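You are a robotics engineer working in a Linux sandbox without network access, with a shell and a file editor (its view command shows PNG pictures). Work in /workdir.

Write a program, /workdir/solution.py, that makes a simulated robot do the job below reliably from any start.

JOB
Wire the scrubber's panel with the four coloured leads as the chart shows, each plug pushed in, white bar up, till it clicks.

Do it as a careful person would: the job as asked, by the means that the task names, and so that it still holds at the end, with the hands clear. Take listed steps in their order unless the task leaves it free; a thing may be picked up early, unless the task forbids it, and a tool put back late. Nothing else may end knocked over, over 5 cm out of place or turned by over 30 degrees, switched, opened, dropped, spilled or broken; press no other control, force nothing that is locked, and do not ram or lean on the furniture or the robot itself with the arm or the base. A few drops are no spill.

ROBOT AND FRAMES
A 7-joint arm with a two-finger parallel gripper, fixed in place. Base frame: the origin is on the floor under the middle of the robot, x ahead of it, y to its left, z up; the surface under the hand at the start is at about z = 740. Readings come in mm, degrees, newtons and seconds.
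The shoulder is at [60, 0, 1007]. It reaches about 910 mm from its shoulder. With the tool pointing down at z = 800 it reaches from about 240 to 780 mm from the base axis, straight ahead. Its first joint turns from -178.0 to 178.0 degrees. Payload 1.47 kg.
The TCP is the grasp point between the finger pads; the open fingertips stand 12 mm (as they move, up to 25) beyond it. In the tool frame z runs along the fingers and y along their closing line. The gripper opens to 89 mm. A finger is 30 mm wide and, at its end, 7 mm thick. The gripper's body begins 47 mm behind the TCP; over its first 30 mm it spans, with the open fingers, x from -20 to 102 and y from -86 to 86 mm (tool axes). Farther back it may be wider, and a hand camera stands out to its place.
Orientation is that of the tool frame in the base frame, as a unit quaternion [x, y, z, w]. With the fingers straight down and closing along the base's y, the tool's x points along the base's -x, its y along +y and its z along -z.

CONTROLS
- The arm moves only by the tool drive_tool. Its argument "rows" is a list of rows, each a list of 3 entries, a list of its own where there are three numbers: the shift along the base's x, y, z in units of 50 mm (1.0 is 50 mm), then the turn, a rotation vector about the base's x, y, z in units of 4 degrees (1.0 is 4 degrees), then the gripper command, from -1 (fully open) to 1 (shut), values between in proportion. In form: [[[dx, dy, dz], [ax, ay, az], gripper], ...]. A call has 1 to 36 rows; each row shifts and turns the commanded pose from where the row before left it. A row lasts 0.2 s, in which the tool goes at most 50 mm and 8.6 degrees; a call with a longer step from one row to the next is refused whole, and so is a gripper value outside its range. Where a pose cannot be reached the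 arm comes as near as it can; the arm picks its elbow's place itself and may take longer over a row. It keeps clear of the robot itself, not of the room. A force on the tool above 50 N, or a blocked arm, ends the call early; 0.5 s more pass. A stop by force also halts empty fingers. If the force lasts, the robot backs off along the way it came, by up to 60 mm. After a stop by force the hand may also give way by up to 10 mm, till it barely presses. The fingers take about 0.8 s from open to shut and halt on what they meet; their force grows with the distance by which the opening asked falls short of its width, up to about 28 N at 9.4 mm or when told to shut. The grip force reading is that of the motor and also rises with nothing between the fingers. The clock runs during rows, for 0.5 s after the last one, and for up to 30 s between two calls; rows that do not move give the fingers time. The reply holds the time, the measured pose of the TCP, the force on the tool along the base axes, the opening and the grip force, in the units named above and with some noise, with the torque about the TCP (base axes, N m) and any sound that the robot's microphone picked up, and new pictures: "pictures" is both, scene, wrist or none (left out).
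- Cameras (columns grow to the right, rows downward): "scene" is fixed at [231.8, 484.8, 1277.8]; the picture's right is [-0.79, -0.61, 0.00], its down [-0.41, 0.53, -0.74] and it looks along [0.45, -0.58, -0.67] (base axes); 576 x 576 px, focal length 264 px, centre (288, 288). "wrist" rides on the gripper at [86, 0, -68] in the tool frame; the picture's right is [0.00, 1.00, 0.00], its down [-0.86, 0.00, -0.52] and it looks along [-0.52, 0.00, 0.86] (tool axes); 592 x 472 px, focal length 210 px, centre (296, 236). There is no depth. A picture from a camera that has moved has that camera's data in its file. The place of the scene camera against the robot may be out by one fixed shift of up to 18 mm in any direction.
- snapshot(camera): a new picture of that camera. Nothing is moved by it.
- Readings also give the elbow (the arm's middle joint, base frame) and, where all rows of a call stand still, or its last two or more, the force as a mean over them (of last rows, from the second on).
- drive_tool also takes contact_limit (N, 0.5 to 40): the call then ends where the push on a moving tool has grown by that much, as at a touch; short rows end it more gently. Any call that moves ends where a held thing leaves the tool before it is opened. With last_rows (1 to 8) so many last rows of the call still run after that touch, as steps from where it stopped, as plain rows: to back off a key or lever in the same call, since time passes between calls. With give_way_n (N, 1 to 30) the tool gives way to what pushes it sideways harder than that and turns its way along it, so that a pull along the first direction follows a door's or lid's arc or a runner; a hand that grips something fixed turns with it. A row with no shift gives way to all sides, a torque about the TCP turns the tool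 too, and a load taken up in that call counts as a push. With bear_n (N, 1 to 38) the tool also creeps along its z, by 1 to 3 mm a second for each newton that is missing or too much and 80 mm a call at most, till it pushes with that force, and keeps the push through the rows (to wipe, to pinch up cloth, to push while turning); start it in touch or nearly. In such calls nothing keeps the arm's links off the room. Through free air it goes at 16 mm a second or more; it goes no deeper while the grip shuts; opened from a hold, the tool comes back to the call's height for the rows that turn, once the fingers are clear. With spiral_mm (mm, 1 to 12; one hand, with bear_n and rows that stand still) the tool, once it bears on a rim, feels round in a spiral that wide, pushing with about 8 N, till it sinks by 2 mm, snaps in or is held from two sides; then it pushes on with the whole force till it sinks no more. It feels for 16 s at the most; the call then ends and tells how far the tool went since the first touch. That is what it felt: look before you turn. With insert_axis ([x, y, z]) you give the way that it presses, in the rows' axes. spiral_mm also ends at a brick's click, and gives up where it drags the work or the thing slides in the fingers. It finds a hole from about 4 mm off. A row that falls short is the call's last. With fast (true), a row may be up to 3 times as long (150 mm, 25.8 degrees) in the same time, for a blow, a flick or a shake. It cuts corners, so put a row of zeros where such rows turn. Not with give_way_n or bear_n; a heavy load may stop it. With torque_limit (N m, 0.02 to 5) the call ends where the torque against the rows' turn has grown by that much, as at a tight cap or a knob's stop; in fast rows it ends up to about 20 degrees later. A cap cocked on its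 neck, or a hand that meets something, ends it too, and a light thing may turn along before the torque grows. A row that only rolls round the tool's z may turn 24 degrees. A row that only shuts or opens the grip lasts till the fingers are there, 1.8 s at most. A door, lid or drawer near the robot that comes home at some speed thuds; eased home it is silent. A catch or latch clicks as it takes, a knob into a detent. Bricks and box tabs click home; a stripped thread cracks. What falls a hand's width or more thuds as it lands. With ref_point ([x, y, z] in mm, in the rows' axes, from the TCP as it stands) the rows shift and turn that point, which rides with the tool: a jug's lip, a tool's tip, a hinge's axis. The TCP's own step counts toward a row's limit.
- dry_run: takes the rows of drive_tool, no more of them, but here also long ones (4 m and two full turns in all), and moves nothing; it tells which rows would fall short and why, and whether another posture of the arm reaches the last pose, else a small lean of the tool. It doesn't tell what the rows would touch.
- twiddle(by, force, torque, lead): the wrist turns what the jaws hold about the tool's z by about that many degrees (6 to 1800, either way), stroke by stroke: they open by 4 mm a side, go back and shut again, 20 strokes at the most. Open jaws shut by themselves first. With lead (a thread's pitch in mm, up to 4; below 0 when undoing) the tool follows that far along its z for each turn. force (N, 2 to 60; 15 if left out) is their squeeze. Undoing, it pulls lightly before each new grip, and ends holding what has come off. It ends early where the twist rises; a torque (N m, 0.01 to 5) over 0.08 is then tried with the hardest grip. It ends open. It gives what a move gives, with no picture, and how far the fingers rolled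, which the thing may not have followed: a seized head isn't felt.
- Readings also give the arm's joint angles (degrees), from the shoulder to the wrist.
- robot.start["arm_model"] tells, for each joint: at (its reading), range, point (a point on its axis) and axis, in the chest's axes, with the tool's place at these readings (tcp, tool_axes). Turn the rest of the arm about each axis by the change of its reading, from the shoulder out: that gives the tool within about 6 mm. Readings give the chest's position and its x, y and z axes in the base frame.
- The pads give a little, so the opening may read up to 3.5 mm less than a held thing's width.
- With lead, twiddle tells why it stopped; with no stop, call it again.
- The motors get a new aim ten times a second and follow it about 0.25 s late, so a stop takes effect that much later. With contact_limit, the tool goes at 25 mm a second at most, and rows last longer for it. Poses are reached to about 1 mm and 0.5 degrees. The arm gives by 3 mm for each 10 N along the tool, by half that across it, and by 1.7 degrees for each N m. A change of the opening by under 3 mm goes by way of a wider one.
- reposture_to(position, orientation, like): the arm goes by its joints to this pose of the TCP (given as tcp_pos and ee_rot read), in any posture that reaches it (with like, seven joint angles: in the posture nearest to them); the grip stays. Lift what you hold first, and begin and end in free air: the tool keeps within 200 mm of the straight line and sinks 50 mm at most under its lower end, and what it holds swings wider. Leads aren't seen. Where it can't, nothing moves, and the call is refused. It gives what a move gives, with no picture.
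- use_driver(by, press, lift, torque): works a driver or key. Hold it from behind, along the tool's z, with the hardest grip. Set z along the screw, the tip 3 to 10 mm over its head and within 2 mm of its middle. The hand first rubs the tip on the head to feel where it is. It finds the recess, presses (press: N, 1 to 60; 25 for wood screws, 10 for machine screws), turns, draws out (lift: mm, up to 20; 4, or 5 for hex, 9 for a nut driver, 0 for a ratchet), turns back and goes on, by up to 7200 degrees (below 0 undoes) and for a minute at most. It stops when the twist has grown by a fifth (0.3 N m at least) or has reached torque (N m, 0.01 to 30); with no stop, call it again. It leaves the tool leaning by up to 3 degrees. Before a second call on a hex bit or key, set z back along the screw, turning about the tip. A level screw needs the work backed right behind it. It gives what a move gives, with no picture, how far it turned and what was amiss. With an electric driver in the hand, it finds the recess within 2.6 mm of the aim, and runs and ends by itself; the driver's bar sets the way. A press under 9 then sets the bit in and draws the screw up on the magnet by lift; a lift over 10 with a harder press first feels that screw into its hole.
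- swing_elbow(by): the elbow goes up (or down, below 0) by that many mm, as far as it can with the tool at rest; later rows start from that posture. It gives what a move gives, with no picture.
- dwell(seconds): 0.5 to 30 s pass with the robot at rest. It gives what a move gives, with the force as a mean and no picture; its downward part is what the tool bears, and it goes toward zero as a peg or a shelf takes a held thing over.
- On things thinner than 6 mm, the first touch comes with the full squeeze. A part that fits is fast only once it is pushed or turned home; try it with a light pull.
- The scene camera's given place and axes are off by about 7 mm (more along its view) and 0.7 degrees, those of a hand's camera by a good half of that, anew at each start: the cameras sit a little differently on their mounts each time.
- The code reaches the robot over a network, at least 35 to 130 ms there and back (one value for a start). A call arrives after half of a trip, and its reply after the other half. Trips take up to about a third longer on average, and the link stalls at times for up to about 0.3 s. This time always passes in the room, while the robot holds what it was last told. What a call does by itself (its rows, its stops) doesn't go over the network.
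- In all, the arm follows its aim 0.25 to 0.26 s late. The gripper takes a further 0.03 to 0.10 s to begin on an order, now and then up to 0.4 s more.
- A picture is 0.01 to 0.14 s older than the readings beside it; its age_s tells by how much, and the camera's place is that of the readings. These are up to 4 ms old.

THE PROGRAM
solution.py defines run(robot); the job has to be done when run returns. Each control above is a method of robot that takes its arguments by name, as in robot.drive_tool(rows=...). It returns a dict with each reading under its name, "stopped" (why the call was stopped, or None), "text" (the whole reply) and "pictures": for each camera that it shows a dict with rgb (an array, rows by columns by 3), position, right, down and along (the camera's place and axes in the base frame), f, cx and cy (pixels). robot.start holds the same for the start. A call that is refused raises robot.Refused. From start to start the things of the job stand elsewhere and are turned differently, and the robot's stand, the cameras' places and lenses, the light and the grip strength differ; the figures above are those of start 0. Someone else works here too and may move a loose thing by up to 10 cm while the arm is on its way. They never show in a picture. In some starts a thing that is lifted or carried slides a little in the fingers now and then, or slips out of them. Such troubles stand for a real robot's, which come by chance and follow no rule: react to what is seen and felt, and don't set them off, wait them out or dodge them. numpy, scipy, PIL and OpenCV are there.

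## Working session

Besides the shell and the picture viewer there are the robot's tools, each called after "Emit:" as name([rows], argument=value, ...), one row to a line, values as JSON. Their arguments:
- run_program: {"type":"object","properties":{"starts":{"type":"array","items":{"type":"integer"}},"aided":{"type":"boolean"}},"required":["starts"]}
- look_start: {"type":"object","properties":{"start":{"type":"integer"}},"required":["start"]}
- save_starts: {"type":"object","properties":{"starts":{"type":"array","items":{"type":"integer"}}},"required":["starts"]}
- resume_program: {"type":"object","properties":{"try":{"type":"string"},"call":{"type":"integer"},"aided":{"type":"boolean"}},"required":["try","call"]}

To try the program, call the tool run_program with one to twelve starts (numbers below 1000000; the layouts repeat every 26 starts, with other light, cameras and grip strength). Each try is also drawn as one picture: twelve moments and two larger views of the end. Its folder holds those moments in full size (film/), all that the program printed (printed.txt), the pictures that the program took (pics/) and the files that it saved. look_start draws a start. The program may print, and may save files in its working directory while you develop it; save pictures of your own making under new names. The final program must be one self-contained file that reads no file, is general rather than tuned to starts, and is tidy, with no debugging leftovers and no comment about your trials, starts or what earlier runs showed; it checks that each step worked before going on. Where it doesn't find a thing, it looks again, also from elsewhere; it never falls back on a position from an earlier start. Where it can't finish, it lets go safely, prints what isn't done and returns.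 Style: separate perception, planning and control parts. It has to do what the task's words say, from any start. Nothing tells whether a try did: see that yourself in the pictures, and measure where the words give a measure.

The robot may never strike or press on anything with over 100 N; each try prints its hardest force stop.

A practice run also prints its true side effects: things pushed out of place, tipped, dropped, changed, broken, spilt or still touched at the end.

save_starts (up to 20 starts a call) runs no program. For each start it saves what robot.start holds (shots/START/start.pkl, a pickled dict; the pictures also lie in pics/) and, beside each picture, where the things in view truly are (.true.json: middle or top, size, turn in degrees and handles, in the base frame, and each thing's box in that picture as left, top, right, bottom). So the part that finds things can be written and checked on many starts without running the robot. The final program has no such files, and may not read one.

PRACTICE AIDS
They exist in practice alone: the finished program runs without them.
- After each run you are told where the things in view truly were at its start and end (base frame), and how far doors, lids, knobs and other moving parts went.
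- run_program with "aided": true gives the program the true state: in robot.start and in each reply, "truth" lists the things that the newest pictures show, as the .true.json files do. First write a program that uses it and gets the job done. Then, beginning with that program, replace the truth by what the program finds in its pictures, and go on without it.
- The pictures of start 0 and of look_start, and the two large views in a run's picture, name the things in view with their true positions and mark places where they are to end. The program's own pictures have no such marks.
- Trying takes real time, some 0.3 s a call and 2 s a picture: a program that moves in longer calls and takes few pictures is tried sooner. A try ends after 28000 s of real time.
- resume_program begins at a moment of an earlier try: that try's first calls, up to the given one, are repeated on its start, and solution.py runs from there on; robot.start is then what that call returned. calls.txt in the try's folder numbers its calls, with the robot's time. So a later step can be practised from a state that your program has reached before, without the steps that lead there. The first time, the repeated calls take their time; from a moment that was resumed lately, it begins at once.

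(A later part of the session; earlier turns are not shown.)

Emit:
run_program(starts=[1,2,3,5,6,7,8,9,10,11,12,14])

```text
start 1: the program ran to its end; ended at 832 s after 445 calls; force stops 0; side effects: none; picture: runs/014_start1/film.png
truly, at the start (base frame, mm): red lead middle [401.0, -151.0, 743.0]; red plug middle [478.0, -52.0, 748.0], turned -149.0 degrees; red plug middle [527.0, -143.0, 748.0], turned -148.0 degrees; blue lead middle [330.0, 94.0, 743.0]; blue plug middle [456.0, 99.0, 748.0], turned 158.0 degrees; blue plug middle [417.0, 3.0, 748.0], turned 164.0 degrees; yellow lead middle [413.0, -511.0, 743.0]; yellow plug middle [531.0, -465.0, 748.0], turned 172.0 degrees; yellow plug middle [525.0, -569.0, 748.0], turned 175.0 degrees; green lead middle [395.0, -369.0, 743.0]; green plug middle [487.0, -283.0, 748.0], turned -159.0 degrees; green plug middle [521.0, -381.0, 748.0], turned -163.0 degrees; wiring chart middle [864.0, -212.0, 910.0], turned -89.0 degrees
truly, at the end (base frame, mm): red lead middle [472.0, -32.0, 760.0]; red plug middle [562.0, 90.0, 781.0], turned -173.0 degrees; red plug middle [560.0, -174.0, 781.0], turned 168.0 degrees; blue lead middle [458.0, -118.0, 760.0]; blue plug middle [562.0, -10.0, 780.0], turned 116.0 degrees; blue plug middle [562.0, -225.0, 780.0], turned 150.0 degrees; yellow lead middle [472.0, -270.0, 769.0]; yellow plug middle [562.0, -125.0, 780.0], turned -150.0 degrees; yellow plug middle [562.0, -390.0, 781.0], turned 163.0 degrees; green lead middle [469.0, -354.0, 764.0]; green plug middle [562.0, -275.0, 781.0], turned 164.0 degrees; green plug middle [562.0, -490.0, 780.0], turned 90.0 degrees
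0.2 -0. ] 1.1 match 0.91 2
      socket 3 [-1.9  1.3 -0. ] -2.7 match 0.86 1
      socket 4 [-1.2  0.   0.2] -0.8 match 0.91 2
      socket 5 [-1.3 -0.3  0.2] -2.2 match 0.91 2
      socket 6 [-0.9 -1.2  0.3] -4.1 match 0.88 1
SURVEY 13 views 93 to 95 t 733.1 seated [0, 1, 3, 4, 5, 6, 7] clicked [0, 1, 3, 4, 5, 6, 7]
   plug yellow [-74.6 -69.2  12.8] yaw 13.0 pitch -13.6 roll 6.4 match 0.83
      option yellow 2 regret 0.0 cover 18.0 burden 0.0 43.8
      remedy yellow 2 ('drag', 'cable', 20.0)
STEP drag yellow cable -> None side 1 gap 14.0 cost 9.7/22.0 hand [-124.  -84.   44.] [43.  0.  0.] to [-229.  -80.   34.] t 733.1
   down [-0.8  0.   1.8]
   gap 4.0 27.9 held [ 45.9   0.  -31. ] [22, 38, -61, 122, 47, 47, 69]
      socket 1 [-1.   0.3  0.1] 0.8 match 0.9 2
      socket 3 [-1.7  1.5  0. ] -2.7 match 0.85 1
      socket 4 [-1.4  0.2  0.2] -0.5 match 0.91 2
      socket 5 [-1.4 -0.3  0.1] -2.2 match 0.91 2
      socket 6 [-0.8 -1.   0.3] -3.8 match 0.88 1
SURVEY 14 views 96 to 98 t 770.3 seated [0, 1, 3, 4, 5, 6, 7] clicked [0, 1, 3, 4, 5, 6, 7]
   plug yellow [-197.6  -21.3    8.9] yaw 64.6 pitch -2.2 roll 3.0 match 0.82
      option yellow 2 regret 0.0 cover 0.0 burden 0.0 0.0
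STEP insert yellow body -> 2 side 1 gap 36.0 cost 0.0/0.0 hand [-200.  -26.   26.] [65.  0.  0.] to [-39.  75.  58.] t 770.3
   close yellow [-197.6  -21.6    8.9] yaw 64.9 pitch -2.2 roll 3.0 match 0.89
   down [-0.4  0.5 -0.4]
   gap 22.0 28.2 held [  5.2   0.  -17.3] [27, 18, -59, 145, 33, 30, 56]
   in hand: off [ 0.8 -0.8 -0.2] pitch -1.7
   at [-16.9  -0.9   0.7] held [  5.4  -0.8 -17. ]
      t 805.2  heard None stop stopped in row 7: the force on the tool changed by as much as was asked; the commanded pos [0.1, 0.9, 2.9]
   touched [-10.5  -0.1   0.7]
      t 813.7  heard snap stop stopped in row 4: it sank and bears again, or is held from two sides; the commanded pose i [-0.7, 0.2, -0.5]
   pushed [-1.3  0.5  1.2] snap 1 [40, 41, -59, 114, 43, 54, 139]
      socket 0 [-1.2  0.   0.1] -0.8 match 0.88 2
      socket 1 [-0.9 -0.1 -0. ] 2.1 match 0.9 1
      socket 2 [-1.8 -0.6  0.2] -2.3 match 0.87 2
      socket 3 [-2.6  1.4  1. ] -2.8 match 0.85 2
      socket 4 [-1.5  0.1  0.6] -1.0 match 0.91 2
      socket 5 [-1.4  0.3  0.1] -1.4 match 0.91 2
      socket 6 [-1.1 -0.1  0. ] -1.9 match 0.87 1
      socket 7 [-1.4  0.5  0.2] 0.9 match 0.91 2
SURVEY 15 views 101 to 105 t 832.0 seated [0, 1, 2, 3, 4, 5, 6, 7] clicked [0, 1, 2, 3, 4, 5, 6, 7]
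All eight plugs are home.

start 2: the program ran to its end; ended at 901 s after 425 calls; force stops 0; side effects: none; picture: runs/014_start2/film.png
truly, at the start (base frame, mm): red lead middle [314.0, 355.0, 743.0]; red plug middle [314.0, 482.0, 748.0], turned -112.0 degrees; red plug middle [409.0, 439.0, 748.0], turned -114.0 degrees; blue lead middle [171.0, 505.0, 743.0]; blue plug middle [182.0, 631.0, 748.0], turned -119.0 degrees; blue plug middle [273.0, 580.0, 748.0], turned -115.0 degrees; yellow lead middle [550.0, 144.0, 743.0]; yellow plug middle [648.0, 225.0, 748.0], turned -170.0 degrees; yellow plug middle [675.0, 124.0, 748.0], turned -166.0 degrees; green lead middle [393.0, 348.0, 745.0]; green plug middle [495.0, 422.0, 748.0], turned -128.0 degrees; green plug middle [515.0, 320.0, 748.0], turned -30.0 degrees
truly, at the end (base frame, mm): red lead middle [326.0, 476.0, 765.0]; red plug middle [486.0, 450.0, 781.0], turned -142.0 degrees; blue lead middle [424.0, 410.0, 770.0]; blue plug middle [369.0, 567.0, 780.0], turned -51.0 degrees; blue plug middle [521.0, 414.0, 781.0], turned -137.0 degrees; yellow lead middle [502.0, 330.0, 769.0]; yellow plug middle [451.0, 485.0, 780.0], turned -93.0 degrees; yellow plug middle [637.0, 298.0, 781.0], turned -137.0 degrees; green lead middle [558.0, 233.0, 759.0]; green plug middle [555.0, 379.0, 780.0], turned 163.0 degrees; green plug middle [708.0, 227.0, 779.0], turned 62.0 degrees
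8.8] yaw 48.2 pitch 1.1 roll 1.5 match 0.87
   down [-0.7 -0.2 -0.1]
   gap 22.1 27.7 held [  6.1   0.  -18.3] [103, 56, -46, 85, 44, 58, 132]
      socket 1 [-1.  -0.6  0.2] -2.0 match 0.88 2
      socket 2 [-1.2  0.2  0.9] -1.8 match 0.9 1
SURVEY 13 views 88 to 90 t 803.9 seated [1, 2, 3, 4, 5, 6, 7] clicked [1, 2, 3, 4, 5, 6, 7]
   plug red [-69.4 278.6   8.8] yaw 49.7 pitch 0.6 roll 2.3 match 0.87
      option red 0 regret 0.0 cover 0.0 burden 0.0 None
      remedy red 0 ('lay', 'body', 1.2)
STEP lay red body -> None side 1 gap 36.0 cost 0.0/10.7 hand [-73. 274.  26.] [50.  0.  0.] to [-75. 289.  27.] t 803.9
   close red [-69.4 278.6   8.8] yaw 49.7 pitch 0.6 roll 2.3 match 0.87
   down [-0.7 -0.  -0.4]
   gap 22.2 27.7 held [  6.    0.  -17.7] [105, 55, -47, 87, 45, 58, 131]
   wind wrist 1 was 1 [126, 37, -74, 107, 39, 67, 173]
      socket 1 [-1.1 -0.5  0.2] -1.9 match 0.88 2
      socket 2 [-1.3  0.2  0.9] -1.8 match 0.9 1
SURVEY 14 views 92 to 94 t 845.7 seated [1, 2, 3, 4, 5, 6, 7] clicked [1, 2, 3, 4, 5, 6, 7]
   plug red [-52.2 261.5   8.8] yaw 42.7 pitch 0.9 roll 1.2 match 0.88
      option red 0 regret 0.0 cover 0.0 burden 0.0 2.0
STEP insert red body -> 0 side -1 gap 36.0 cost 0.8/2.0 hand [-59. 256.  28.] [43. -8. -0.] to [-42. 290.  60.] t 845.7
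   wind wrist -1 was 1 [114, 49, -47, 68, 34, 77, 176]
   close red [-51.4 261.1   8.8] yaw 42.4 pitch 0.9 roll 1.2 match 0.84
   down [ 0.8  0.1 -0.5]
   gap 22.0 27.6 held [  5.4   0.  -20.3] [26, 56, 53, 93, -54, 50, -170]
   in hand: off [-0.1  0.1 -0.2] pitch -1.0
   at [-16.8   0.6   0.2] held [  5.2   0.1 -20.5]
      t 881.5  heard None stop stopped in row 7: the force on the tool changed by as much as was asked; the commanded pos [0.8, -0.3, 1.7]
   touched [-9.1 -0.7  0.8]
      t 885.0  heard snap stop stopped in row 4: it sank and bears again, or is held from two sides; the commanded pose i [0.7, -0.1, 0.0]
   pushed [-0.5 -0.5  1.6] snap 1 [44, 59, 44, 69, -44, 66, -135]
      socket 0 [-0.9  0.3  0.3] -3.2 match 0.87 2
      socket 1 [-0.5 -0.4 -0.1] 3.4 match 0.89 1
      socket 2 [-1.4 -0.3  0.2] -1.9 match 0.88 2
      socket 3 [-1.6  0.5  0.8] -1.8 match 0.89 2
      socket 4 [-1.6 -0.4  0.9] -2.6 match 0.89 2
      socket 5 [-2.   0.8  0.1] -1.7 match 0.92 2
      socket 6 [-1.7  0.4  0.4] -3.7 match 0.84 2
      socket 7 [-2.   0.4  0. ] 2.1 match 0.92 2
SURVEY 15 views 97 to 101 t 901.4 seated [0, 1, 2, 3, 4, 5, 6, 7] clicked [0, 1, 2, 3, 4, 5, 6, 7]
All eight plugs are home.

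start 3: the program ran to its end; ended at 2272 s after 973 calls; force stops 0; side effects: none; picture: runs/014_start3/film.png
truly, at the start (base frame, mm): red lead middle [322.0, 334.0, 743.0]; red plug middle [415.0, 421.0, 748.0], turned -158.0 degrees; red plug middle [448.0, 322.0, 748.0], turned -157.0 degrees; blue lead middle [232.0, 449.0, 743.0]; blue plug middle [290.0, 561.0, 748.0], turned -142.0 degrees; blue plug middle [355.0, 479.0, 748.0], turned -137.0 degrees; yellow lead middle [522.0, 184.0, 745.0]; yellow plug middle [612.0, 270.0, 748.0], turned -116.0 degrees; yellow plug middle [650.0, 173.0, 748.0], turned 74.0 degrees; green lead middle [420.0, 205.0, 743.0]; green plug middle [519.0, 283.0, 748.0], turned -165.0 degrees; green plug middle [544.0, 182.0, 748.0], turned -170.0 degrees
truly, at the end (base frame, mm): red lead middle [397.0, 407.0, 759.0]; red plug middle [369.0, 567.0, 780.0], turned -76.0 degrees; red plug middle [556.0, 380.0, 781.0], turned -151.0 degrees; blue lead middle [459.0, 360.0, 771.0]; blue plug middle [592.0, 344.0, 780.0], turned 70.0 degrees; blue plug middle [440.0, 496.0, 780.0], turned -150.0 degrees; yellow lead middle [548.0, 255.0, 761.0]; yellow plug middle [521.0, 415.0, 781.0], turned -152.0 degrees; yellow plug middle [708.0, 228.0, 780.0], turned -175.0 degrees; green lead middle [630.0, 160.0, 760.0]; green plug middle [627.0, 309.0, 780.0], turned 101.0 degrees
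[-39. 190.  63.] t 2138.3
   close blue [-161.4   99.3    9.4] yaw 58.6 pitch -0.1 roll -0.6 match 0.65
   down [-0.6 -0.8  1.7]
   gap 22.1 24.4 held [  5.7   0.  -21.9] [93, 29, -49, 127, 36, 39, 93]
   in hand: off [ 4.4 -0.7 -2.3] pitch 1.5
   at [-16.6   0.1   0.3] held [  6.7  -0.8 -20.9]
      t 2187.7  heard None stop stopped in row 7: the force on the tool changed by as much as was asked; the commanded pos [-0.7, -0.9, 0.5]
   touched [-12.2  -0.9   0.7]
      t 2193.2  heard snap stop stopped in row 4: it sank and bears again, or is held from two sides; the commanded pose i [0.5, 0.7, -1.8]
   pushed [-2.2 -0.   3.3] snap 1 [88, 53, -51, 84, 43, 66, 164]
      socket 1 [-0.7  0.4 -0. ] -0.8 match 0.9 2
      socket 2 [-1.3 -0.4 -0. ] -0.4 match 0.86 2
      socket 3 [-1.3 -0.1 -0. ] -0.0 match 0.87 1
      socket 5 [-2.  -0.3  0.1] -0.2 match 0.91 2
      socket 6 [-1.6 -0.4  0.4] -1.0 match 0.87 1
SURVEY 35 views 242 to 244 t 2204.7 seated [0, 1, 2, 3, 5, 6, 7] clicked [0, 1, 2, 3, 5, 6, 7]
   plug blue [-99.9 102.6   8.3] yaw -77.7 pitch -6.3 roll 2.2 match 0.86
      option blue 4 regret 0.0 cover 0.0 burden 0.0 1.3
STEP insert blue body -> 4 side -1 gap 36.0 cost 0.8/1.3 hand [-101.  109.   27.] [-78.  -2.   0.] to [-41. -25.  58.] t 2204.7
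   wind wrist -1 was 1 [81, 31, -67, 106, 31, 65, 138]
   close blue [-100.4  102.9    8.3] yaw -78.8 pitch -6.4 roll 2.1 match 0.85
   down [-1.4  0.8 -0.6]
   gap 22.0 24.9 held [  5.5   0.  -19.4] [51, 29, -6, 114, 2, 37, -102]
   in hand: off [ 2.1 -0.6 -2.7] pitch 3.6
   at [-17.   -0.3   0.1] held [  5.2  -0.7 -19.9]
      t 2246.1  heard None stop stopped in row 8: the force on the tool changed by as much as was asked; the commanded pos [-1.2, -0.5, -0.7]
   touched [-9.6 -1.3 -0.4]
      t 2251.3  heard snap stop stopped in row 4: it sank and bears again, or is held from two sides; the commanded pose i [-0.6, -0.9, -0.1]
   pushed [ 0.6  0.3 -0.6] snap 1 [2, 47, 40, 89, -35, 54, -173]
      socket 0 [-0.9 -0.1 -0.1] 0.6 match 0.86 2
      socket 1 [-0.4 -0.1 -0. ] 1.8 match 0.91 1
      socket 2 [-1.7 -0.5  0.2] -2.0 match 0.86 2
      socket 3 [-1.9  0.   0.7] -1.9 match 0.89 2
      socket 4 [-1.6 -0.2  0.4] 1.2 match 0.91 2
      socket 5 [-2.1 -0.3 -0. ] 1.1 match 0.91 2
      socket 6 [-2.4  0.3  0.4] -2.7 match 0.84 2
      socket 7 [-1.9 -0.5  0.1] -1.3 match 0.91 1
SURVEY 36 views 247 to 251 t 2272.3 seated [0, 1, 2, 3, 4, 5, 6, 7] clicked [0, 1, 2, 3, 4, 5, 6, 7]
All eight plugs are home.

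start 5: the program ran to its end; ended at 870 s after 419 calls; force stops 0; side effects: none; picture: runs/014_start5/film.png
truly, at the start (base frame, mm): red lead middle [394.0, 291.0, 743.0]; red plug middle [415.0, 415.0, 748.0], turned -120.0 degrees; red plug middle [501.0, 357.0, 748.0], turned -119.0 degrees; blue lead middle [300.0, 437.0, 743.0]; blue plug middle [285.0, 562.0, 748.0], turned -107.0 degrees; blue plug middle [385.0, 531.0, 748.0], turned -103.0 degrees; yellow lead middle [543.0, 0.0, 742.0]; yellow plug middle [574.0, 123.0, 748.0], turned -127.0 degrees; yellow plug middle [655.0, 59.0, 748.0], turned -77.0 degrees; green lead middle [505.0, 117.0, 743.0]; green plug middle [498.0, 228.0, 748.0], turned 68.0 degrees; green plug middle [600.0, 213.0, 748.0], turned 61.0 degrees
truly, at the end (base frame, mm): red lead middle [398.0, 406.0, 761.0]; red plug middle [369.0, 567.0, 781.0], turned -113.0 degrees; red plug middle [556.0, 379.0, 781.0], turned -135.0 degrees; blue lead middle [443.0, 347.0, 761.0]; blue plug middle [440.0, 496.0, 781.0], turned -146.0 degrees; blue plug middle [592.0, 344.0, 780.0], turned -132.0 degrees; yellow lead middle [555.0, 247.0, 767.0]; yellow plug middle [521.0, 415.0, 780.0], turned -175.0 degrees; yellow plug middle [708.0, 227.0, 781.0], turned -142.0 degrees; green lead middle [617.0, 191.0, 766.0]; green plug middle [627.0, 309.0, 781.0], turned -178.0 degrees; green plug middle [779.0, 157.0, 781.0], turned -158.0 degrees
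ed; the commanded po [0.2, -0.6, 0.9]
   down [-0.9 -0.7  4.4]
   gap 0.0 22.6 held [ 73.7   0.  -19.6] [-10, 60, 42, 70, -40, 63, -108]
Setback with a green plug: the fingers did not close on the plug's cable alone
      socket 4 [-0.2  0.9  0.1] -1.1 match 0.89 1
      socket 6 [-0.6  0.6  0.1] -2.3 match 0.87 2
      socket 7 [-8.2 -0.8  0. ] -12.0 match 0.38 2
SURVEY 12 views 81 to 83 t 771.6 seated [0, 1, 2, 3, 4, 5, 6] clicked [0, 1, 2, 3, 4, 5, 6]
   plug green [ -17.3 -292.3    9.3] yaw -42.4 pitch -4.2 roll 2.3 match 0.82
      option green 7 regret 0.0 cover 0.0 burden 0.0 None
      remedy green 7 ('drag', 'cable', 13.9)
STEP drag green cable -> None side -1 gap 22.0 cost 4.0/18.3 hand [ -65. -235.   40.] [-77.   0.   0.] to [-136. -157.   34.] t 771.6
   down [ 1.5 -0.6 -1.1]
   gap 3.0 27.9 held [ 67.    0.  -31.1] [-14, 60, 44, 72, -42, 64, -114]
      socket 6 [-0.9  0.5  0.1] -2.6 match 0.89 2
SURVEY 13 views 84 to 86 t 808.7 seated [0, 1, 2, 3, 4, 5, 6] clicked [0, 1, 2, 3, 4, 5, 6]
   plug green [ -95.4 -219.3   10. ] yaw -47.8 pitch -4.8 roll 2.3 match 0.89
      option green 7 regret 0.0 cover 0.0 burden 0.0 3.0
STEP insert green body -> 7 side 1 gap 36.0 cost 2.5/3.0 hand [-101. -213.   29.] [-48.  -8.   0.] to [ -43. -290.   59.] t 808.7
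   wind wrist 1 was -1 [-28, 58, 53, 54, -45, 72, -169]
   close green [ -95.5 -219.5   10. ] yaw -46.8 pitch -4.8 roll 2.4 match 0.80
   down [-0.3  0.1  0.4]
   gap 21.9 27.4 held [  6.2   0.  -20.6] [53, 51, -47, 96, 47, 46, 168]
   in hand: off [-1.4 -0.9  0.2] pitch 0.5
   at [-16.    0.1  -0.2] held [  5.6  -0.9 -21.2]
      t 847.6  heard None stop stopped in row 9: the force on the tool changed by as much as was asked; the commanded pos [-0.4, 0.9, 0.0]
   touched [-7.5  0.5  0.3]
      t 852.6  heard snap stop stopped in row 4: it sank and bears again, or is held from two sides; the commanded pose i [-1.9, -0.7, 0.1]
   pushed [-0.6  0.5  1.5] snap 1 [27, 64, -35, 54, 42, 64, 129]
      socket 0 [-1.  -0.   0.3] -0.9 match 0.89 2
      socket 1 [-0.7  0.2 -0. ] 0.7 match 0.9 1
      socket 2 [-1.2 -0.   0.1] -0.7 match 0.9 2
      socket 3 [-1.3  0.2  0.5] -2.0 match 0.88 2
      socket 4 [-1.2  0.2  0.6] -1.4 match 0.91 2
      socket 5 [-0.8  0.4  0.2] -1.7 match 0.92 2
      socket 6 [-0.7  0.1  0. ] -0.1 match 0.89 1
      socket 7 [-0.6 -0.   0.3] -2.2 match 0.92 2
SURVEY 14 views 89 to 93 t 870.0 seated [0, 1, 2, 3, 4, 5, 6, 7] clicked [0, 1, 2, 3, 4, 5, 6, 7]
All eight plugs are home.

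start 6: the program ran to its end; ended at 732 s after 368 calls; force stops 0; side effects: none; picture: runs/014_start6/film.png
truly, at the start (base frame, mm): red lead middle [401.0, 298.0, 743.0]; red plug middle [444.0, 416.0, 748.0], turned -131.0 degrees; red plug middle [518.0, 344.0, 748.0], turned -130.0 degrees; blue lead middle [268.0, 512.0, 743.0]; blue plug middle [358.0, 600.0, 748.0], turned -160.0 degrees; blue plug middle [394.0, 503.0, 748.0], turned -155.0 degrees; yellow lead middle [525.0, 36.0, 743.0]; yellow plug middle [595.0, 141.0, 748.0], turned 177.0 degrees; yellow plug middle [650.0, 53.0, 748.0], turned -124.0 degrees; green lead middle [532.0, 137.0, 751.0]; green plug middle [541.0, 263.0, 748.0], turned 67.0 degrees; green plug middle [629.0, 207.0, 748.0], turned -123.0 degrees
truly, at the end (base frame, mm): red lead middle [433.0, 371.0, 760.0]; red plug middle [405.0, 531.0, 780.0], turned -81.0 degrees; red plug middle [592.0, 344.0, 780.0], turned 62.0 degrees; blue lead middle [478.0, 312.0, 761.0]; blue plug middle [475.0, 461.0, 780.0], turned -143.0 degrees; blue plug middle [627.0, 309.0, 781.0], turned -136.0 degrees; yellow lead middle [582.0, 218.0, 767.0]; yellow plug middle [557.0, 379.0, 780.0], turned -94.0 degrees; yellow plug middle [744.0, 192.0, 781.0], turned -160.0 degrees; green lead middle [670.0, 122.0, 769.0]; green plug middle [662.0, 273.0, 781.0], turned -138.0 degrees; green plug middle [814.0, 121.0, 781.0], turned -160.0 degrees
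 [-1.1  0.5 -0.1] 0.9 match 0.92 2
      socket 4 [-0.9  1.   0.4] -3.7 match 0.9 2
      socket 5 [-0.9  0.4  0.3] -3.1 match 0.91 2
      socket 7 [-1.3 -0.3  0.1] -1.4 match 0.94 1
SURVEY 11 views 72 to 74 t 634.5 seated [0, 1, 2, 3, 4, 5, 7] clicked [0, 1, 2, 3, 4, 5, 7]
   plug yellow [-167.8 -137.9    8.2] yaw -67.3 pitch -0.8 roll 5.4 match 0.83
      option yellow 6 regret 0.0 cover 0.0 burden 0.0 None
      remedy yellow 6 ('lay', 'body', 5.1)
STEP lay yellow body -> None side -1 gap 36.0 cost 2.4/13.0 hand [-173. -126.   30.] [-67. -20.   0.] to [ -83. -157.   31.] t 634.5
   close yellow [-168.4 -137.7    8.1] yaw -67.2 pitch -0.8 roll 5.4 match 0.76
   down [-0.4  1.5  0.7]
   gap 22.2 27.8 held [  5.9   0.  -26.2] [-27, 34, 44, 121, -70, 35, -90]
      socket 4 [-0.8  1.1  0.3] -3.5 match 0.9 2
      socket 5 [-0.9  0.6  0.2] -2.5 match 0.91 2
      socket 7 [-1.8  0.1  0.3] -1.8 match 0.91 2
SURVEY 12 views 76 to 78 t 672.3 seated [0, 1, 2, 3, 4, 5, 7] clicked [0, 1, 2, 3, 4, 5, 7]
   plug yellow [ -70.  -159.8    9.3] yaw -30.1 pitch -7.3 roll 2.4 match 0.88
      option yellow 6 regret 0.0 cover 0.0 burden 0.0 1.3
STEP insert yellow body -> 6 side 1 gap 36.0 cost 0.8/1.3 hand [ -75. -157.   27.] [-30.  -1.   0.] to [ -41. -190.   57.] t 672.3
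   wind wrist 1 was -1 [-28, 56, 55, 59, -44, 77, -172]
   close yellow [ -70.  -159.8    9.3] yaw -30.1 pitch -7.3 roll 2.4 match 0.82
   down [ 0.7 -0.8 -1.6]
   gap 22.1 28.3 held [  5.7   0.  -17.5] [27, 48, -16, 83, 15, 51, 172]
   in hand: off [-0.9  0.3  1.5] pitch 0.2
   at [-17.8  -0.1   0.8] held [  6.    0.3 -17.1]
      t 710.6  heard None stop stopped in row 6: the force on the tool changed by as much as was asked; the commanded pos [-0.2, 0.2, -0.6]
   touched [-9.7 -0.4  0.2]
      t 715.1  heard snap stop stopped in row 4: it sank and bears again, or is held from two sides; the commanded pose i [-0.7, -0.3, -1.1]
   pushed [-0.9 -0.2  1.1] snap 1 [20, 56, -10, 61, 13, 60, 144]
      socket 0 [-0.2 -0.3 -0. ] 0.8 match 0.89 2
      socket 1 [-0.   0.1 -0. ] 1.0 match 0.9 1
      socket 2 [-0.9 -0.2  0.2] -2.3 match 0.89 2
      socket 3 [-0.9 -0.  -0.1] 0.9 match 0.92 2
      socket 4 [-1.1  0.   0.8] -3.7 match 0.9 2
      socket 5 [-0.9 -0.1  0.2] -2.8 match 0.92 2
      socket 6 [-1.2 -0.3  0. ] -1.1 match 0.89 1
      socket 7 [-1.4 -0.1  0.3] -1.8 match 0.92 2
SURVEY 13 views 81 to 85 t 732.1 seated [0, 1, 2, 3, 4, 5, 6, 7] clicked [0, 1, 2, 3, 4, 5, 6, 7]
All eight plugs are home.

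start 7: the program ran to its end; ended at 1181 s after 511 calls; force stops 0; side effects: none; picture: runs/014_start7/film.png
truly, at the start (base frame, mm): red lead middle [410.0, 233.0, 743.0]; red plug middle [405.0, 359.0, 748.0], turned -108.0 degrees; red plug middle [501.0, 320.0, 748.0], turned -108.0 degrees; blue lead middle [307.0, 347.0, 743.0]; blue plug middle [291.0, 472.0, 748.0], turned -107.0 degrees; blue plug middle [391.0, 442.0, 748.0], turned -102.0 degrees; yellow lead middle [628.0, 10.0, 743.0]; yellow plug middle [699.0, 115.0, 748.0], turned -153.0 degrees; yellow plug middle [753.0, 26.0, 748.0], turned -149.0 degrees; green lead middle [522.0, 120.0, 743.0]; green plug middle [551.0, 242.0, 748.0], turned -126.0 degrees; green plug middle [633.0, 179.0, 748.0], turned -130.0 degrees
truly, at the end (base frame, mm): red lead middle [397.0, 336.0, 760.0]; red plug middle [369.0, 496.0, 780.0], turned -133.0 degrees; red plug middle [556.0, 309.0, 781.0], turned -153.0 degrees; blue lead middle [446.0, 282.0, 777.0]; blue plug middle [592.0, 273.0, 780.0], turned -138.0 degrees; blue plug middle [440.0, 426.0, 780.0], turned -51.0 degrees; yellow lead middle [558.0, 176.0, 766.0]; yellow plug middle [521.0, 344.0, 781.0], turned -134.0 degrees; yellow plug middle [708.0, 157.0, 780.0], turned -161.0 degrees; green lead middle [617.0, 118.0, 765.0]; green plug middle [627.0, 238.0, 781.0], turned -158.0 degrees; green plug middle [779.0, 86.0, 781.0], turned -146.0 degrees
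.   0.] to [-51. 190.  61.] t 1046.4
   wind wrist 1 was -1 [30, 47, 62, 82, -42, 76, -131]
   close blue [-42.  230.3  23.9] yaw 60.5 pitch -1.8 roll 4.8 match 0.51
   down [-1.6 -0.1  1.2]
   gap 22.1 28.4 held [  9.   0. -26.] [42, 24, 6, 122, 33, 27, 93]
   in hand: off [-10.8  -1.9   7.9] pitch 3.3
   at [-17.4   0.8   0.7] held [  7.7  -2.1 -27.3]
      t 1093.7  heard None stop stopped in row 6: the force on the tool changed by as much as was asked; the commanded pos [-0.3, 0.1, -0.7]
   touched [-13.3   1.6   1.4]
      t 1100.4  heard snap stop stopped in row 4: it sank and bears again, or is held from two sides; the commanded pose i [-0.8, -2.1, -0.1]
   pushed [-3.3 -1.3 -1.8] snap 1 [77, 24, -26, 126, 28, 15, 164]
      socket 2 [-1.4  0.3  0.1] -0.6 match 0.86 2
      socket 3 [-1.5  0.5  0.4] -2.7 match 0.88 2
      socket 5 [-1.3  0.4 -0. ] -1.1 match 0.92 1
      socket 6 [-1.4 -0.   0.3] -1.5 match 0.88 2
      socket 7 [-1.3 -0.2  0.7] -5.0 match 0.9 2
SURVEY 15 views 117 to 121 t 1118.2 seated [0, 1, 2, 3, 5, 6, 7] clicked [0, 1, 2, 3, 5, 6, 7]
   plug blue [-55.6 220.7   9.8] yaw -6.0 pitch -5.7 roll -0.2 match 0.66
      option blue 4 regret 0.0 cover 0.0 burden 0.0 4.0
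STEP insert blue body -> 4 side 1 gap 36.0 cost 1.0/4.0 hand [-64. 222.  29.] [-6. -8. -0.] to [-44. -25.  59.] t 1118.2
   close blue [-56.  221.1   9.9] yaw -2.4 pitch -5.7 roll 0.2 match 0.84
   down [-0.5 -0.  -0.2]
   gap 21.9 27.9 held [  6.7   0.  -20.1] [100, 35, -47, 122, 46, 33, 158]
   in hand: off [-0.4 -0.6  1.1] pitch 1.1
   at [-17.2  -0.4  -0.3] held [  7.1  -0.6 -19.7]
      t 1159.3  heard None stop stopped in row 7: the force on the tool changed by as much as was asked; the commanded pos [-1.2, 0.8, 0.7]
   touched [-11.2  -0.    0.4]
      t 1162.8  heard snap stop stopped in row 4: it sank and bears again, or is held from two sides; the commanded pose i [0.7, -0.3, -0.3]
   pushed [-1.7  0.1  1.1] snap 1 [67, 39, -46, 109, 51, 39, 127]
      socket 0 [-1.4 -0.2  0.1] 0.0 match 0.89 2
      socket 1 [-0.8 -0.1 -0.1] 1.9 match 0.9 1
      socket 2 [-1.6 -0.6  0.2] -2.5 match 0.87 2
      socket 3 [-1.8  0.1  0.9] -2.7 match 0.89 2
      socket 4 [-1.5 -0.   0.7] -1.2 match 0.9 2
      socket 5 [-1.4  0.1  0.2] -2.5 match 0.91 2
      socket 6 [-1.3 -0.2  0. ] -1.1 match 0.87 1
      socket 7 [-1.3 -0.5  0.4] -5.0 match 0.89 2
SURVEY 16 views 124 to 128 t 1181.2 seated [0, 1, 2, 3, 4, 5, 6, 7] clicked [0, 1, 2, 3, 4, 5, 6, 7]
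All eight plugs are home.

start 8: the program ran to its end; ended at 969 s after 456 calls; force stops 0; side effects: none; picture: runs/014_start8/film.png
truly, at the start (base frame, mm): red lead middle [293.0, 408.0, 743.0]; red plug middle [393.0, 485.0, 748.0], turned -167.0 degrees; red plug middle [417.0, 384.0, 748.0], turned -177.0 degrees; blue lead middle [184.0, 366.0, 743.0]; blue plug middle [239.0, 480.0, 748.0], turned -141.0 degrees; blue plug middle [306.0, 400.0, 749.0], turned -140.0 degrees; yellow lead middle [573.0, 10.0, 743.0]; yellow plug middle [585.0, 136.0, 748.0], turned -135.0 degrees; yellow plug middle [676.0, 84.0, 748.0], turned -107.0 degrees; green lead middle [484.0, 257.0, 743.0]; green plug middle [592.0, 322.0, 748.0], turned -172.0 degrees; green plug middle [604.0, 219.0, 748.0], turned -176.0 degrees
truly, at the end (base frame, mm): red lead middle [361.0, 440.0, 767.0]; red plug middle [334.0, 602.0, 780.0], turned -115.0 degrees; red plug middle [521.0, 415.0, 781.0], turned -139.0 degrees; blue lead middle [407.0, 382.0, 761.0]; blue plug middle [404.0, 531.0, 781.0], turned -128.0 degrees; blue plug middle [556.0, 380.0, 780.0], turned -160.0 degrees; yellow lead middle [513.0, 289.0, 762.0]; yellow plug middle [486.0, 450.0, 780.0], turned -122.0 degrees; yellow plug middle [673.0, 263.0, 781.0], turned -139.0 degrees; green lead middle [594.0, 195.0, 762.0]; green plug middle [592.0, 344.0, 781.0], turned -113.0 degrees; green plug middle [743.0, 192.0, 781.0], turned -163.0 degrees
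t 0.0 cover 0.0 burden 0.0 3.5
STEP insert blue body -> 4 side -1 gap 36.0 cost 0.0/3.5 hand [-241.  128.   26.] [-90.   0.   0.] to [-40. -25.  57.] t 848.4
   wind wrist -1 was 1 [116, 22, -64, 112, 24, 60, 175]
   close blue [-240.8  123.7    9.1] yaw -89.0 pitch -5.6 roll 6.1 match 0.86
   down [ 0.3 -0.1 -0.1]
   gap 21.9 27.5 held [  5.3   0.  -17.4] [52, 10, 4, 144, -2, 26, -79]
   in hand: off [ 2.7  1.5 -2.6] pitch -1.3
   at [-17.    0.6   0.2] held [  5.2   1.5 -17.5]
      t 890.8  heard None stop stopped in row 8: the force on the tool changed by as much as was asked; the commanded pos [0.3, 0.4, -1.2]
   touched [-8.   0.3  0.2]
      t 902.5  heard snap stop stopped in row 4: it sank and bears again, or is held from two sides; the commanded pose i [-0.7, 0.7, -0.9]
   pushed [-0.9 -0.2  0.9] snap 1 [15, 44, 29, 87, -24, 56, -175]
      socket 0 [-0.7 -0.3  0.3] -0.6 match 0.88 2
      socket 1 [-0.1  0.   0. ] 0.7 match 0.9 1
      socket 2 [-0.9 -0.5  0.2] -2.2 match 0.88 2
      socket 3 [-1.1  0.1  0.7] -2.3 match 0.91 2
      socket 4 [-0.9 -0.2  0.4] -0.2 match 0.91 2
      socket 5 [-0.9 -0.3  0.2] -2.2 match 0.92 2
      socket 6 [-3.4  1.   0.7] -5.8 match 0.83 2
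      socket 7 [-0.9 -0.7  0.2] -1.9 match 0.93 1
SURVEY 14 views 90 to 94 t 920.4 seated [0, 1, 2, 3, 4, 5, 6, 7] clicked [0, 1, 2, 3, 4, 5, 7]
STEP press yellow body -> 6 side 1 gap 31.0 cost 1.0/1.5 hand [ -21. -189.   58.] [0. 0. 0.] to [] t 920.4
   wind wrist 1 was -1 [18, 34, 64, 101, -33, 66, -133]
   down [-1.1  0.8 -0.9]
   gap 22.5 27.9 held [  6.9   0.  -16.7] [18, 48, 6, 76, -6, 57, 161]
      t 945.4  heard None stop stopped in row 2: the force on the tool changed by as much as was asked; the commanded pos [0.4, -2.0, 0.4]
   touched [-3.4 -1.   0.7]
      t 951.6  heard snap stop stopped in row 4: it sank and bears again, or is held from two sides; the commanded pose i [0.2, -1.5, -0.1]
   pushed [-0.9 -1.6  1.2] snap 1 [20, 50, 6, 70, -6, 62, 160]
      socket 0 [-0.6 -0.2  0.2] -0.3 match 0.89 2
      socket 1 [-0.3 -0.1 -0. ] 1.4 match 0.9 1
      socket 2 [-0.9 -0.7  0.3] -2.2 match 0.88 2
      socket 3 [-1.1 -0.1  0.8] -2.5 match 0.9 2
      socket 4 [-1.  -0.3  0.5] -0.3 match 0.91 2
      socket 5 [-0.9 -0.4  0.2] -1.8 match 0.91 2
      socket 6 [-0.7 -0.7  0.1] -2.2 match 0.88 1
      socket 7 [-1.  -0.3  0.4] -2.3 match 0.91 2
SURVEY 15 views 95 to 99 t 968.5 seated [0, 1, 2, 3, 4, 5, 6, 7] clicked [0, 1, 2, 3, 4, 5, 6, 7]
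All eight plugs are home.

start 9: the program ran to its end; ended at 667 s after 302 calls; force stops 0; side effects: none; picture: runs/014_start9/film.png
truly, at the start (base frame, mm): red lead middle [269.0, 294.0, 743.0]; red plug middle [318.0, 411.0, 748.0], turned -133.0 degrees; red plug middle [389.0, 335.0, 748.0], turned -132.0 degrees; blue lead middle [152.0, 499.0, 743.0]; blue plug middle [216.0, 608.0, 748.0], turned -144.0 degrees; blue plug middle [276.0, 523.0, 748.0], turned -140.0 degrees; yellow lead middle [585.0, 61.0, 743.0]; yellow plug middle [640.0, 175.0, 748.0], turned -145.0 degrees; yellow plug middle [707.0, 94.0, 748.0], turned -142.0 degrees; green lead middle [415.0, 260.0, 743.0]; green plug middle [460.0, 377.0, 748.0], turned -134.0 degrees; green plug middle [533.0, 303.0, 748.0], turned -138.0 degrees
truly, at the end (base frame, mm): red lead middle [326.0, 406.0, 764.0]; red plug middle [486.0, 379.0, 781.0], turned -100.0 degrees; blue lead middle [373.0, 345.0, 761.0]; blue plug middle [521.0, 344.0, 780.0], turned 54.0 degrees; yellow lead middle [476.0, 254.0, 765.0]; yellow plug middle [450.0, 415.0, 781.0], turned -127.0 degrees; yellow plug middle [638.0, 227.0, 781.0], turned -135.0 degrees; green lead middle [559.0, 160.0, 759.0]; green plug middle [556.0, 309.0, 780.0], turned -157.0 degrees; green plug middle [708.0, 157.0, 780.0], turned 128.0 degrees
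36.0 cost 0.8/3.5 hand [ -73. -149.   29.] [-48.   5.   0.] to [ -40. -190.   58.] t 552.0
   wind wrist 1 was -1 [-45, 58, 53, 56, -49, 60, -166]
   close yellow [ -70.6 -152.2   10.6] yaw -47.7 pitch -12.6 roll 2.8 match 0.81
   down [ 0.2  0.1 -0.1]
   gap 21.7 27.6 held [  4.8   0.  -18.1] [-101, -84, 93, 98, 83, 91, 164]
   in hand: off [-0.  -1.3 -0.3] pitch -1.6
   at [-17.5   0.3   0.4] held [  4.6  -1.3 -18.2]
      t 595.8  heard None stop stopped in row 9: the force on the tool changed by as much as was asked; the commanded pos [2.5, 0.9, -0.7]
   touched [-7.7 -0.2  0.6]
      t 605.0  heard snap stop stopped in row 4: it sank and bears again, or is held from two sides; the commanded pose i [-1.3, -0.4, -0.1]
   pushed [-1.2 -0.2  0.9] snap 1 [-107, -80, 94, 92, 86, 83, 116]
      socket 0 [-0.1 -0.1 -0. ] 1.3 match 0.88 2
      socket 2 [-0.8 -0.8  0.3] -2.8 match 0.88 2
      socket 3 [-0.5 -0.6  0.3] -1.4 match 0.88 2
      socket 4 [-0.5 -0.2  0.2] 0.7 match 0.91 1
SURVEY 7 views 61 to 63 t 618.7 seated [0, 2, 3, 4, 5, 6, 7] clicked [0, 2, 3, 4, 5, 6, 7]
   plug blue [-96.5 220.4   8.2] yaw 53.2 pitch 0.7 roll 3.7 match 0.89
      option blue 1 regret 0.0 cover 0.0 burden 0.0 11.7
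STEP insert blue body -> 1 side 1 gap 27.0 cost 11.7/11.7 hand [-104.  210.   28.] [53. -8.  0.] to [-46. 190.  61.] t 618.7
   close blue [-96.1 220.9   8.2] yaw 53.5 pitch 0.7 roll 3.7 match 0.86
   down [ 0.1  0.4 -0.4]
   gap 21.9 28.3 held [ 10.3   0.  -21.3] [-48, -97, 86, 121, 102, 96, 94]
   in hand: off [-0.3 -1.5  1.5] pitch 1.4
   at [-16.6   0.4   0.8] held [ 10.8  -1.5 -20.7]
      t 644.7  heard None stop stopped in row 8: the force on the tool changed by as much as was asked; the commanded pos [0.8, -0.3, -0.9]
   touched [-8.6 -0.6  1. ]
      t 648.5  heard snap stop stopped in row 4: it sank and bears again, or is held from two sides; the commanded pose i [0.0, -1.1, 0.1]
   pushed [-1.2 -0.3  1.7] snap 1 [-63, -94, 82, 102, 95, 95, 152]
      socket 0 [-0.3 -0.1  0.1] 0.2 match 0.89 2
      socket 1 [-0.   0.2 -0. ] 1.1 match 0.9 1
      socket 2 [-0.7 -0.5  0.2] -2.4 match 0.89 2
      socket 3 [-0.8  0.1  0.5] -1.6 match 0.91 2
      socket 4 [-0.8 -0.   0.1] 1.3 match 0.92 2
      socket 5 [-1.  -0.2  0.1] -0.2 match 0.93 2
      socket 6 [-0.8 -0.3  0. ] -1.8 match 0.88 1
      socket 7 [-1.2  0.1  0.1] 0.7 match 0.93 2
SURVEY 8 views 66 to 70 t 667.1 seated [0, 1, 2, 3, 4, 5, 6, 7] clicked [0, 1, 2, 3, 4, 5, 6, 7]
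All eight plugs are home.

start 10: the program ran to its end; ended at 575 s after 274 calls; force stops 0; side effects: none; picture: runs/014_start10/film.png
truly, at the start (base frame, mm): red lead middle [362.0, 253.0, 743.0]; red plug middle [399.0, 374.0, 748.0], turned -126.0 degrees; red plug middle [477.0, 305.0, 748.0], turned -123.0 degrees; blue lead middle [234.0, 302.0, 744.0]; blue plug middle [318.0, 396.0, 748.0], turned -152.0 degrees; blue plug middle [361.0, 302.0, 748.0], turned -156.0 degrees; yellow lead middle [548.0, -26.0, 743.0]; yellow plug middle [619.0, 79.0, 748.0], turned -161.0 degrees; yellow plug middle [673.0, -10.0, 748.0], turned -140.0 degrees; green lead middle [544.0, 126.0, 743.0]; green plug middle [602.0, 238.0, 748.0], turned -140.0 degrees; green plug middle [667.0, 156.0, 748.0], turned -144.0 degrees
truly, at the end (base frame, mm): red lead middle [362.0, 369.0, 764.0]; red plug middle [334.0, 531.0, 780.0], turned -80.0 degrees; red plug middle [521.0, 344.0, 781.0], turned -142.0 degrees; blue lead middle [407.0, 312.0, 760.0]; blue plug middle [405.0, 461.0, 780.0], turned -50.0 degrees; blue plug middle [556.0, 309.0, 780.0], turned 162.0 degrees; yellow lead middle [511.0, 219.0, 765.0]; yellow plug middle [486.0, 380.0, 780.0], turned 139.0 degrees; green lead middle [594.0, 124.0, 763.0]; green plug middle [592.0, 273.0, 781.0], turned -122.0 degrees
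9 2
      socket 7 [-1.3  0.   0.2] -1.8 match 0.91 2
SURVEY 7 views 52 to 54 t 480.4 seated [0, 1, 2, 3, 4, 5, 7] clicked [0, 1, 2, 3, 4, 5, 7]
   plug yellow [-152.6 -185.5    8.4] yaw -74.8 pitch -2.4 roll 2.8 match 0.87
      option yellow 6 regret 0.0 cover 0.0 burden 0.0 None
      remedy yellow 6 ('lay', 'body', 10.1)
STEP lay yellow body -> None side 1 gap 31.0 cost 9.2/16.1 hand [-144. -194.   31.] [105.   0.  15.] to [ -94. -196.   34.] t 480.4
   close yellow [-152.6 -185.3    8.4] yaw -75.7 pitch -2.4 roll 2.8 match 0.85
   down [-0.1  0.2 -0.5]
   gap 23.9 19.9 held [  9.7   0.  -23.4] [18, 34, -5, 102, -10, 55, 51]
      t 509.9  heard None stop stopped in row 14: the force on the tool changed by as much as was asked; the commanded po [0.0, 0.0, 0.5]
      socket 3 [-0.7  1.1  0.1] -1.6 match 0.92 1
      socket 4 [-0.7  0.9  0.1] -0.5 match 0.91 2
      socket 5 [-0.9  0.5  0.3] -3.3 match 0.91 2
      socket 7 [-1.  -0.   0.2] -1.7 match 0.91 2
SURVEY 8 views 56 to 58 t 525.2 seated [0, 1, 2, 3, 4, 5, 7] clicked [0, 1, 2, 3, 4, 5, 7]
   plug yellow [-100.6 -185.6    7.9] yaw -58.1 pitch -1.1 roll 0.6 match 0.86
      option yellow 6 regret 0.0 cover 0.0 burden 0.0 3.0
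STEP insert yellow body -> 6 side 1 gap 36.0 cost 0.8/3.0 hand [-105. -178.   28.] [-58.  -8.   0.] to [ -42. -190.   61.] t 525.2
   close yellow [-100.5 -185.8    7.9] yaw -58.4 pitch -1.1 roll 0.6 match 0.82
   down [-1.1 -0.4 -0.2]
   gap 22.1 20.3 held [  5.9   0.  -21.4] [72, 55, -64, 111, 62, 50, 170]
   in hand: off [-1.6 -0.3  1.4] pitch -0.8
   at [-17.1   0.6  -0. ] held [  5.8  -0.3 -21.5]
      t 553.4  heard None stop stopped in row 7: the force on the tool changed by as much as was asked; the commanded pos [-0.2, -0.5, 0.0]
   touched [-10.1   2.1  -0.6]
      t 557.5  heard snap stop stopped in row 4: it sank and bears again, or is held from two sides; the commanded pose i [0.0, -1.5, -0.6]
   pushed [ 0.5 -0.   0.2] snap 1 [54, 55, -53, 85, 50, 62, 125]
      socket 0 [-0.8 -0.   0.3] -0.6 match 0.87 2
      socket 1 [-0.3  0.1 -0. ] 2.2 match 0.9 1
      socket 2 [-1.2 -0.   0.3] -0.1 match 0.9 2
      socket 3 [-1.1  0.2  0.8] -1.7 match 0.9 2
      socket 4 [-1.2  0.3  0.6] -0.5 match 0.91 2
      socket 5 [-0.8  0.   0.3] -3.4 match 0.91 2
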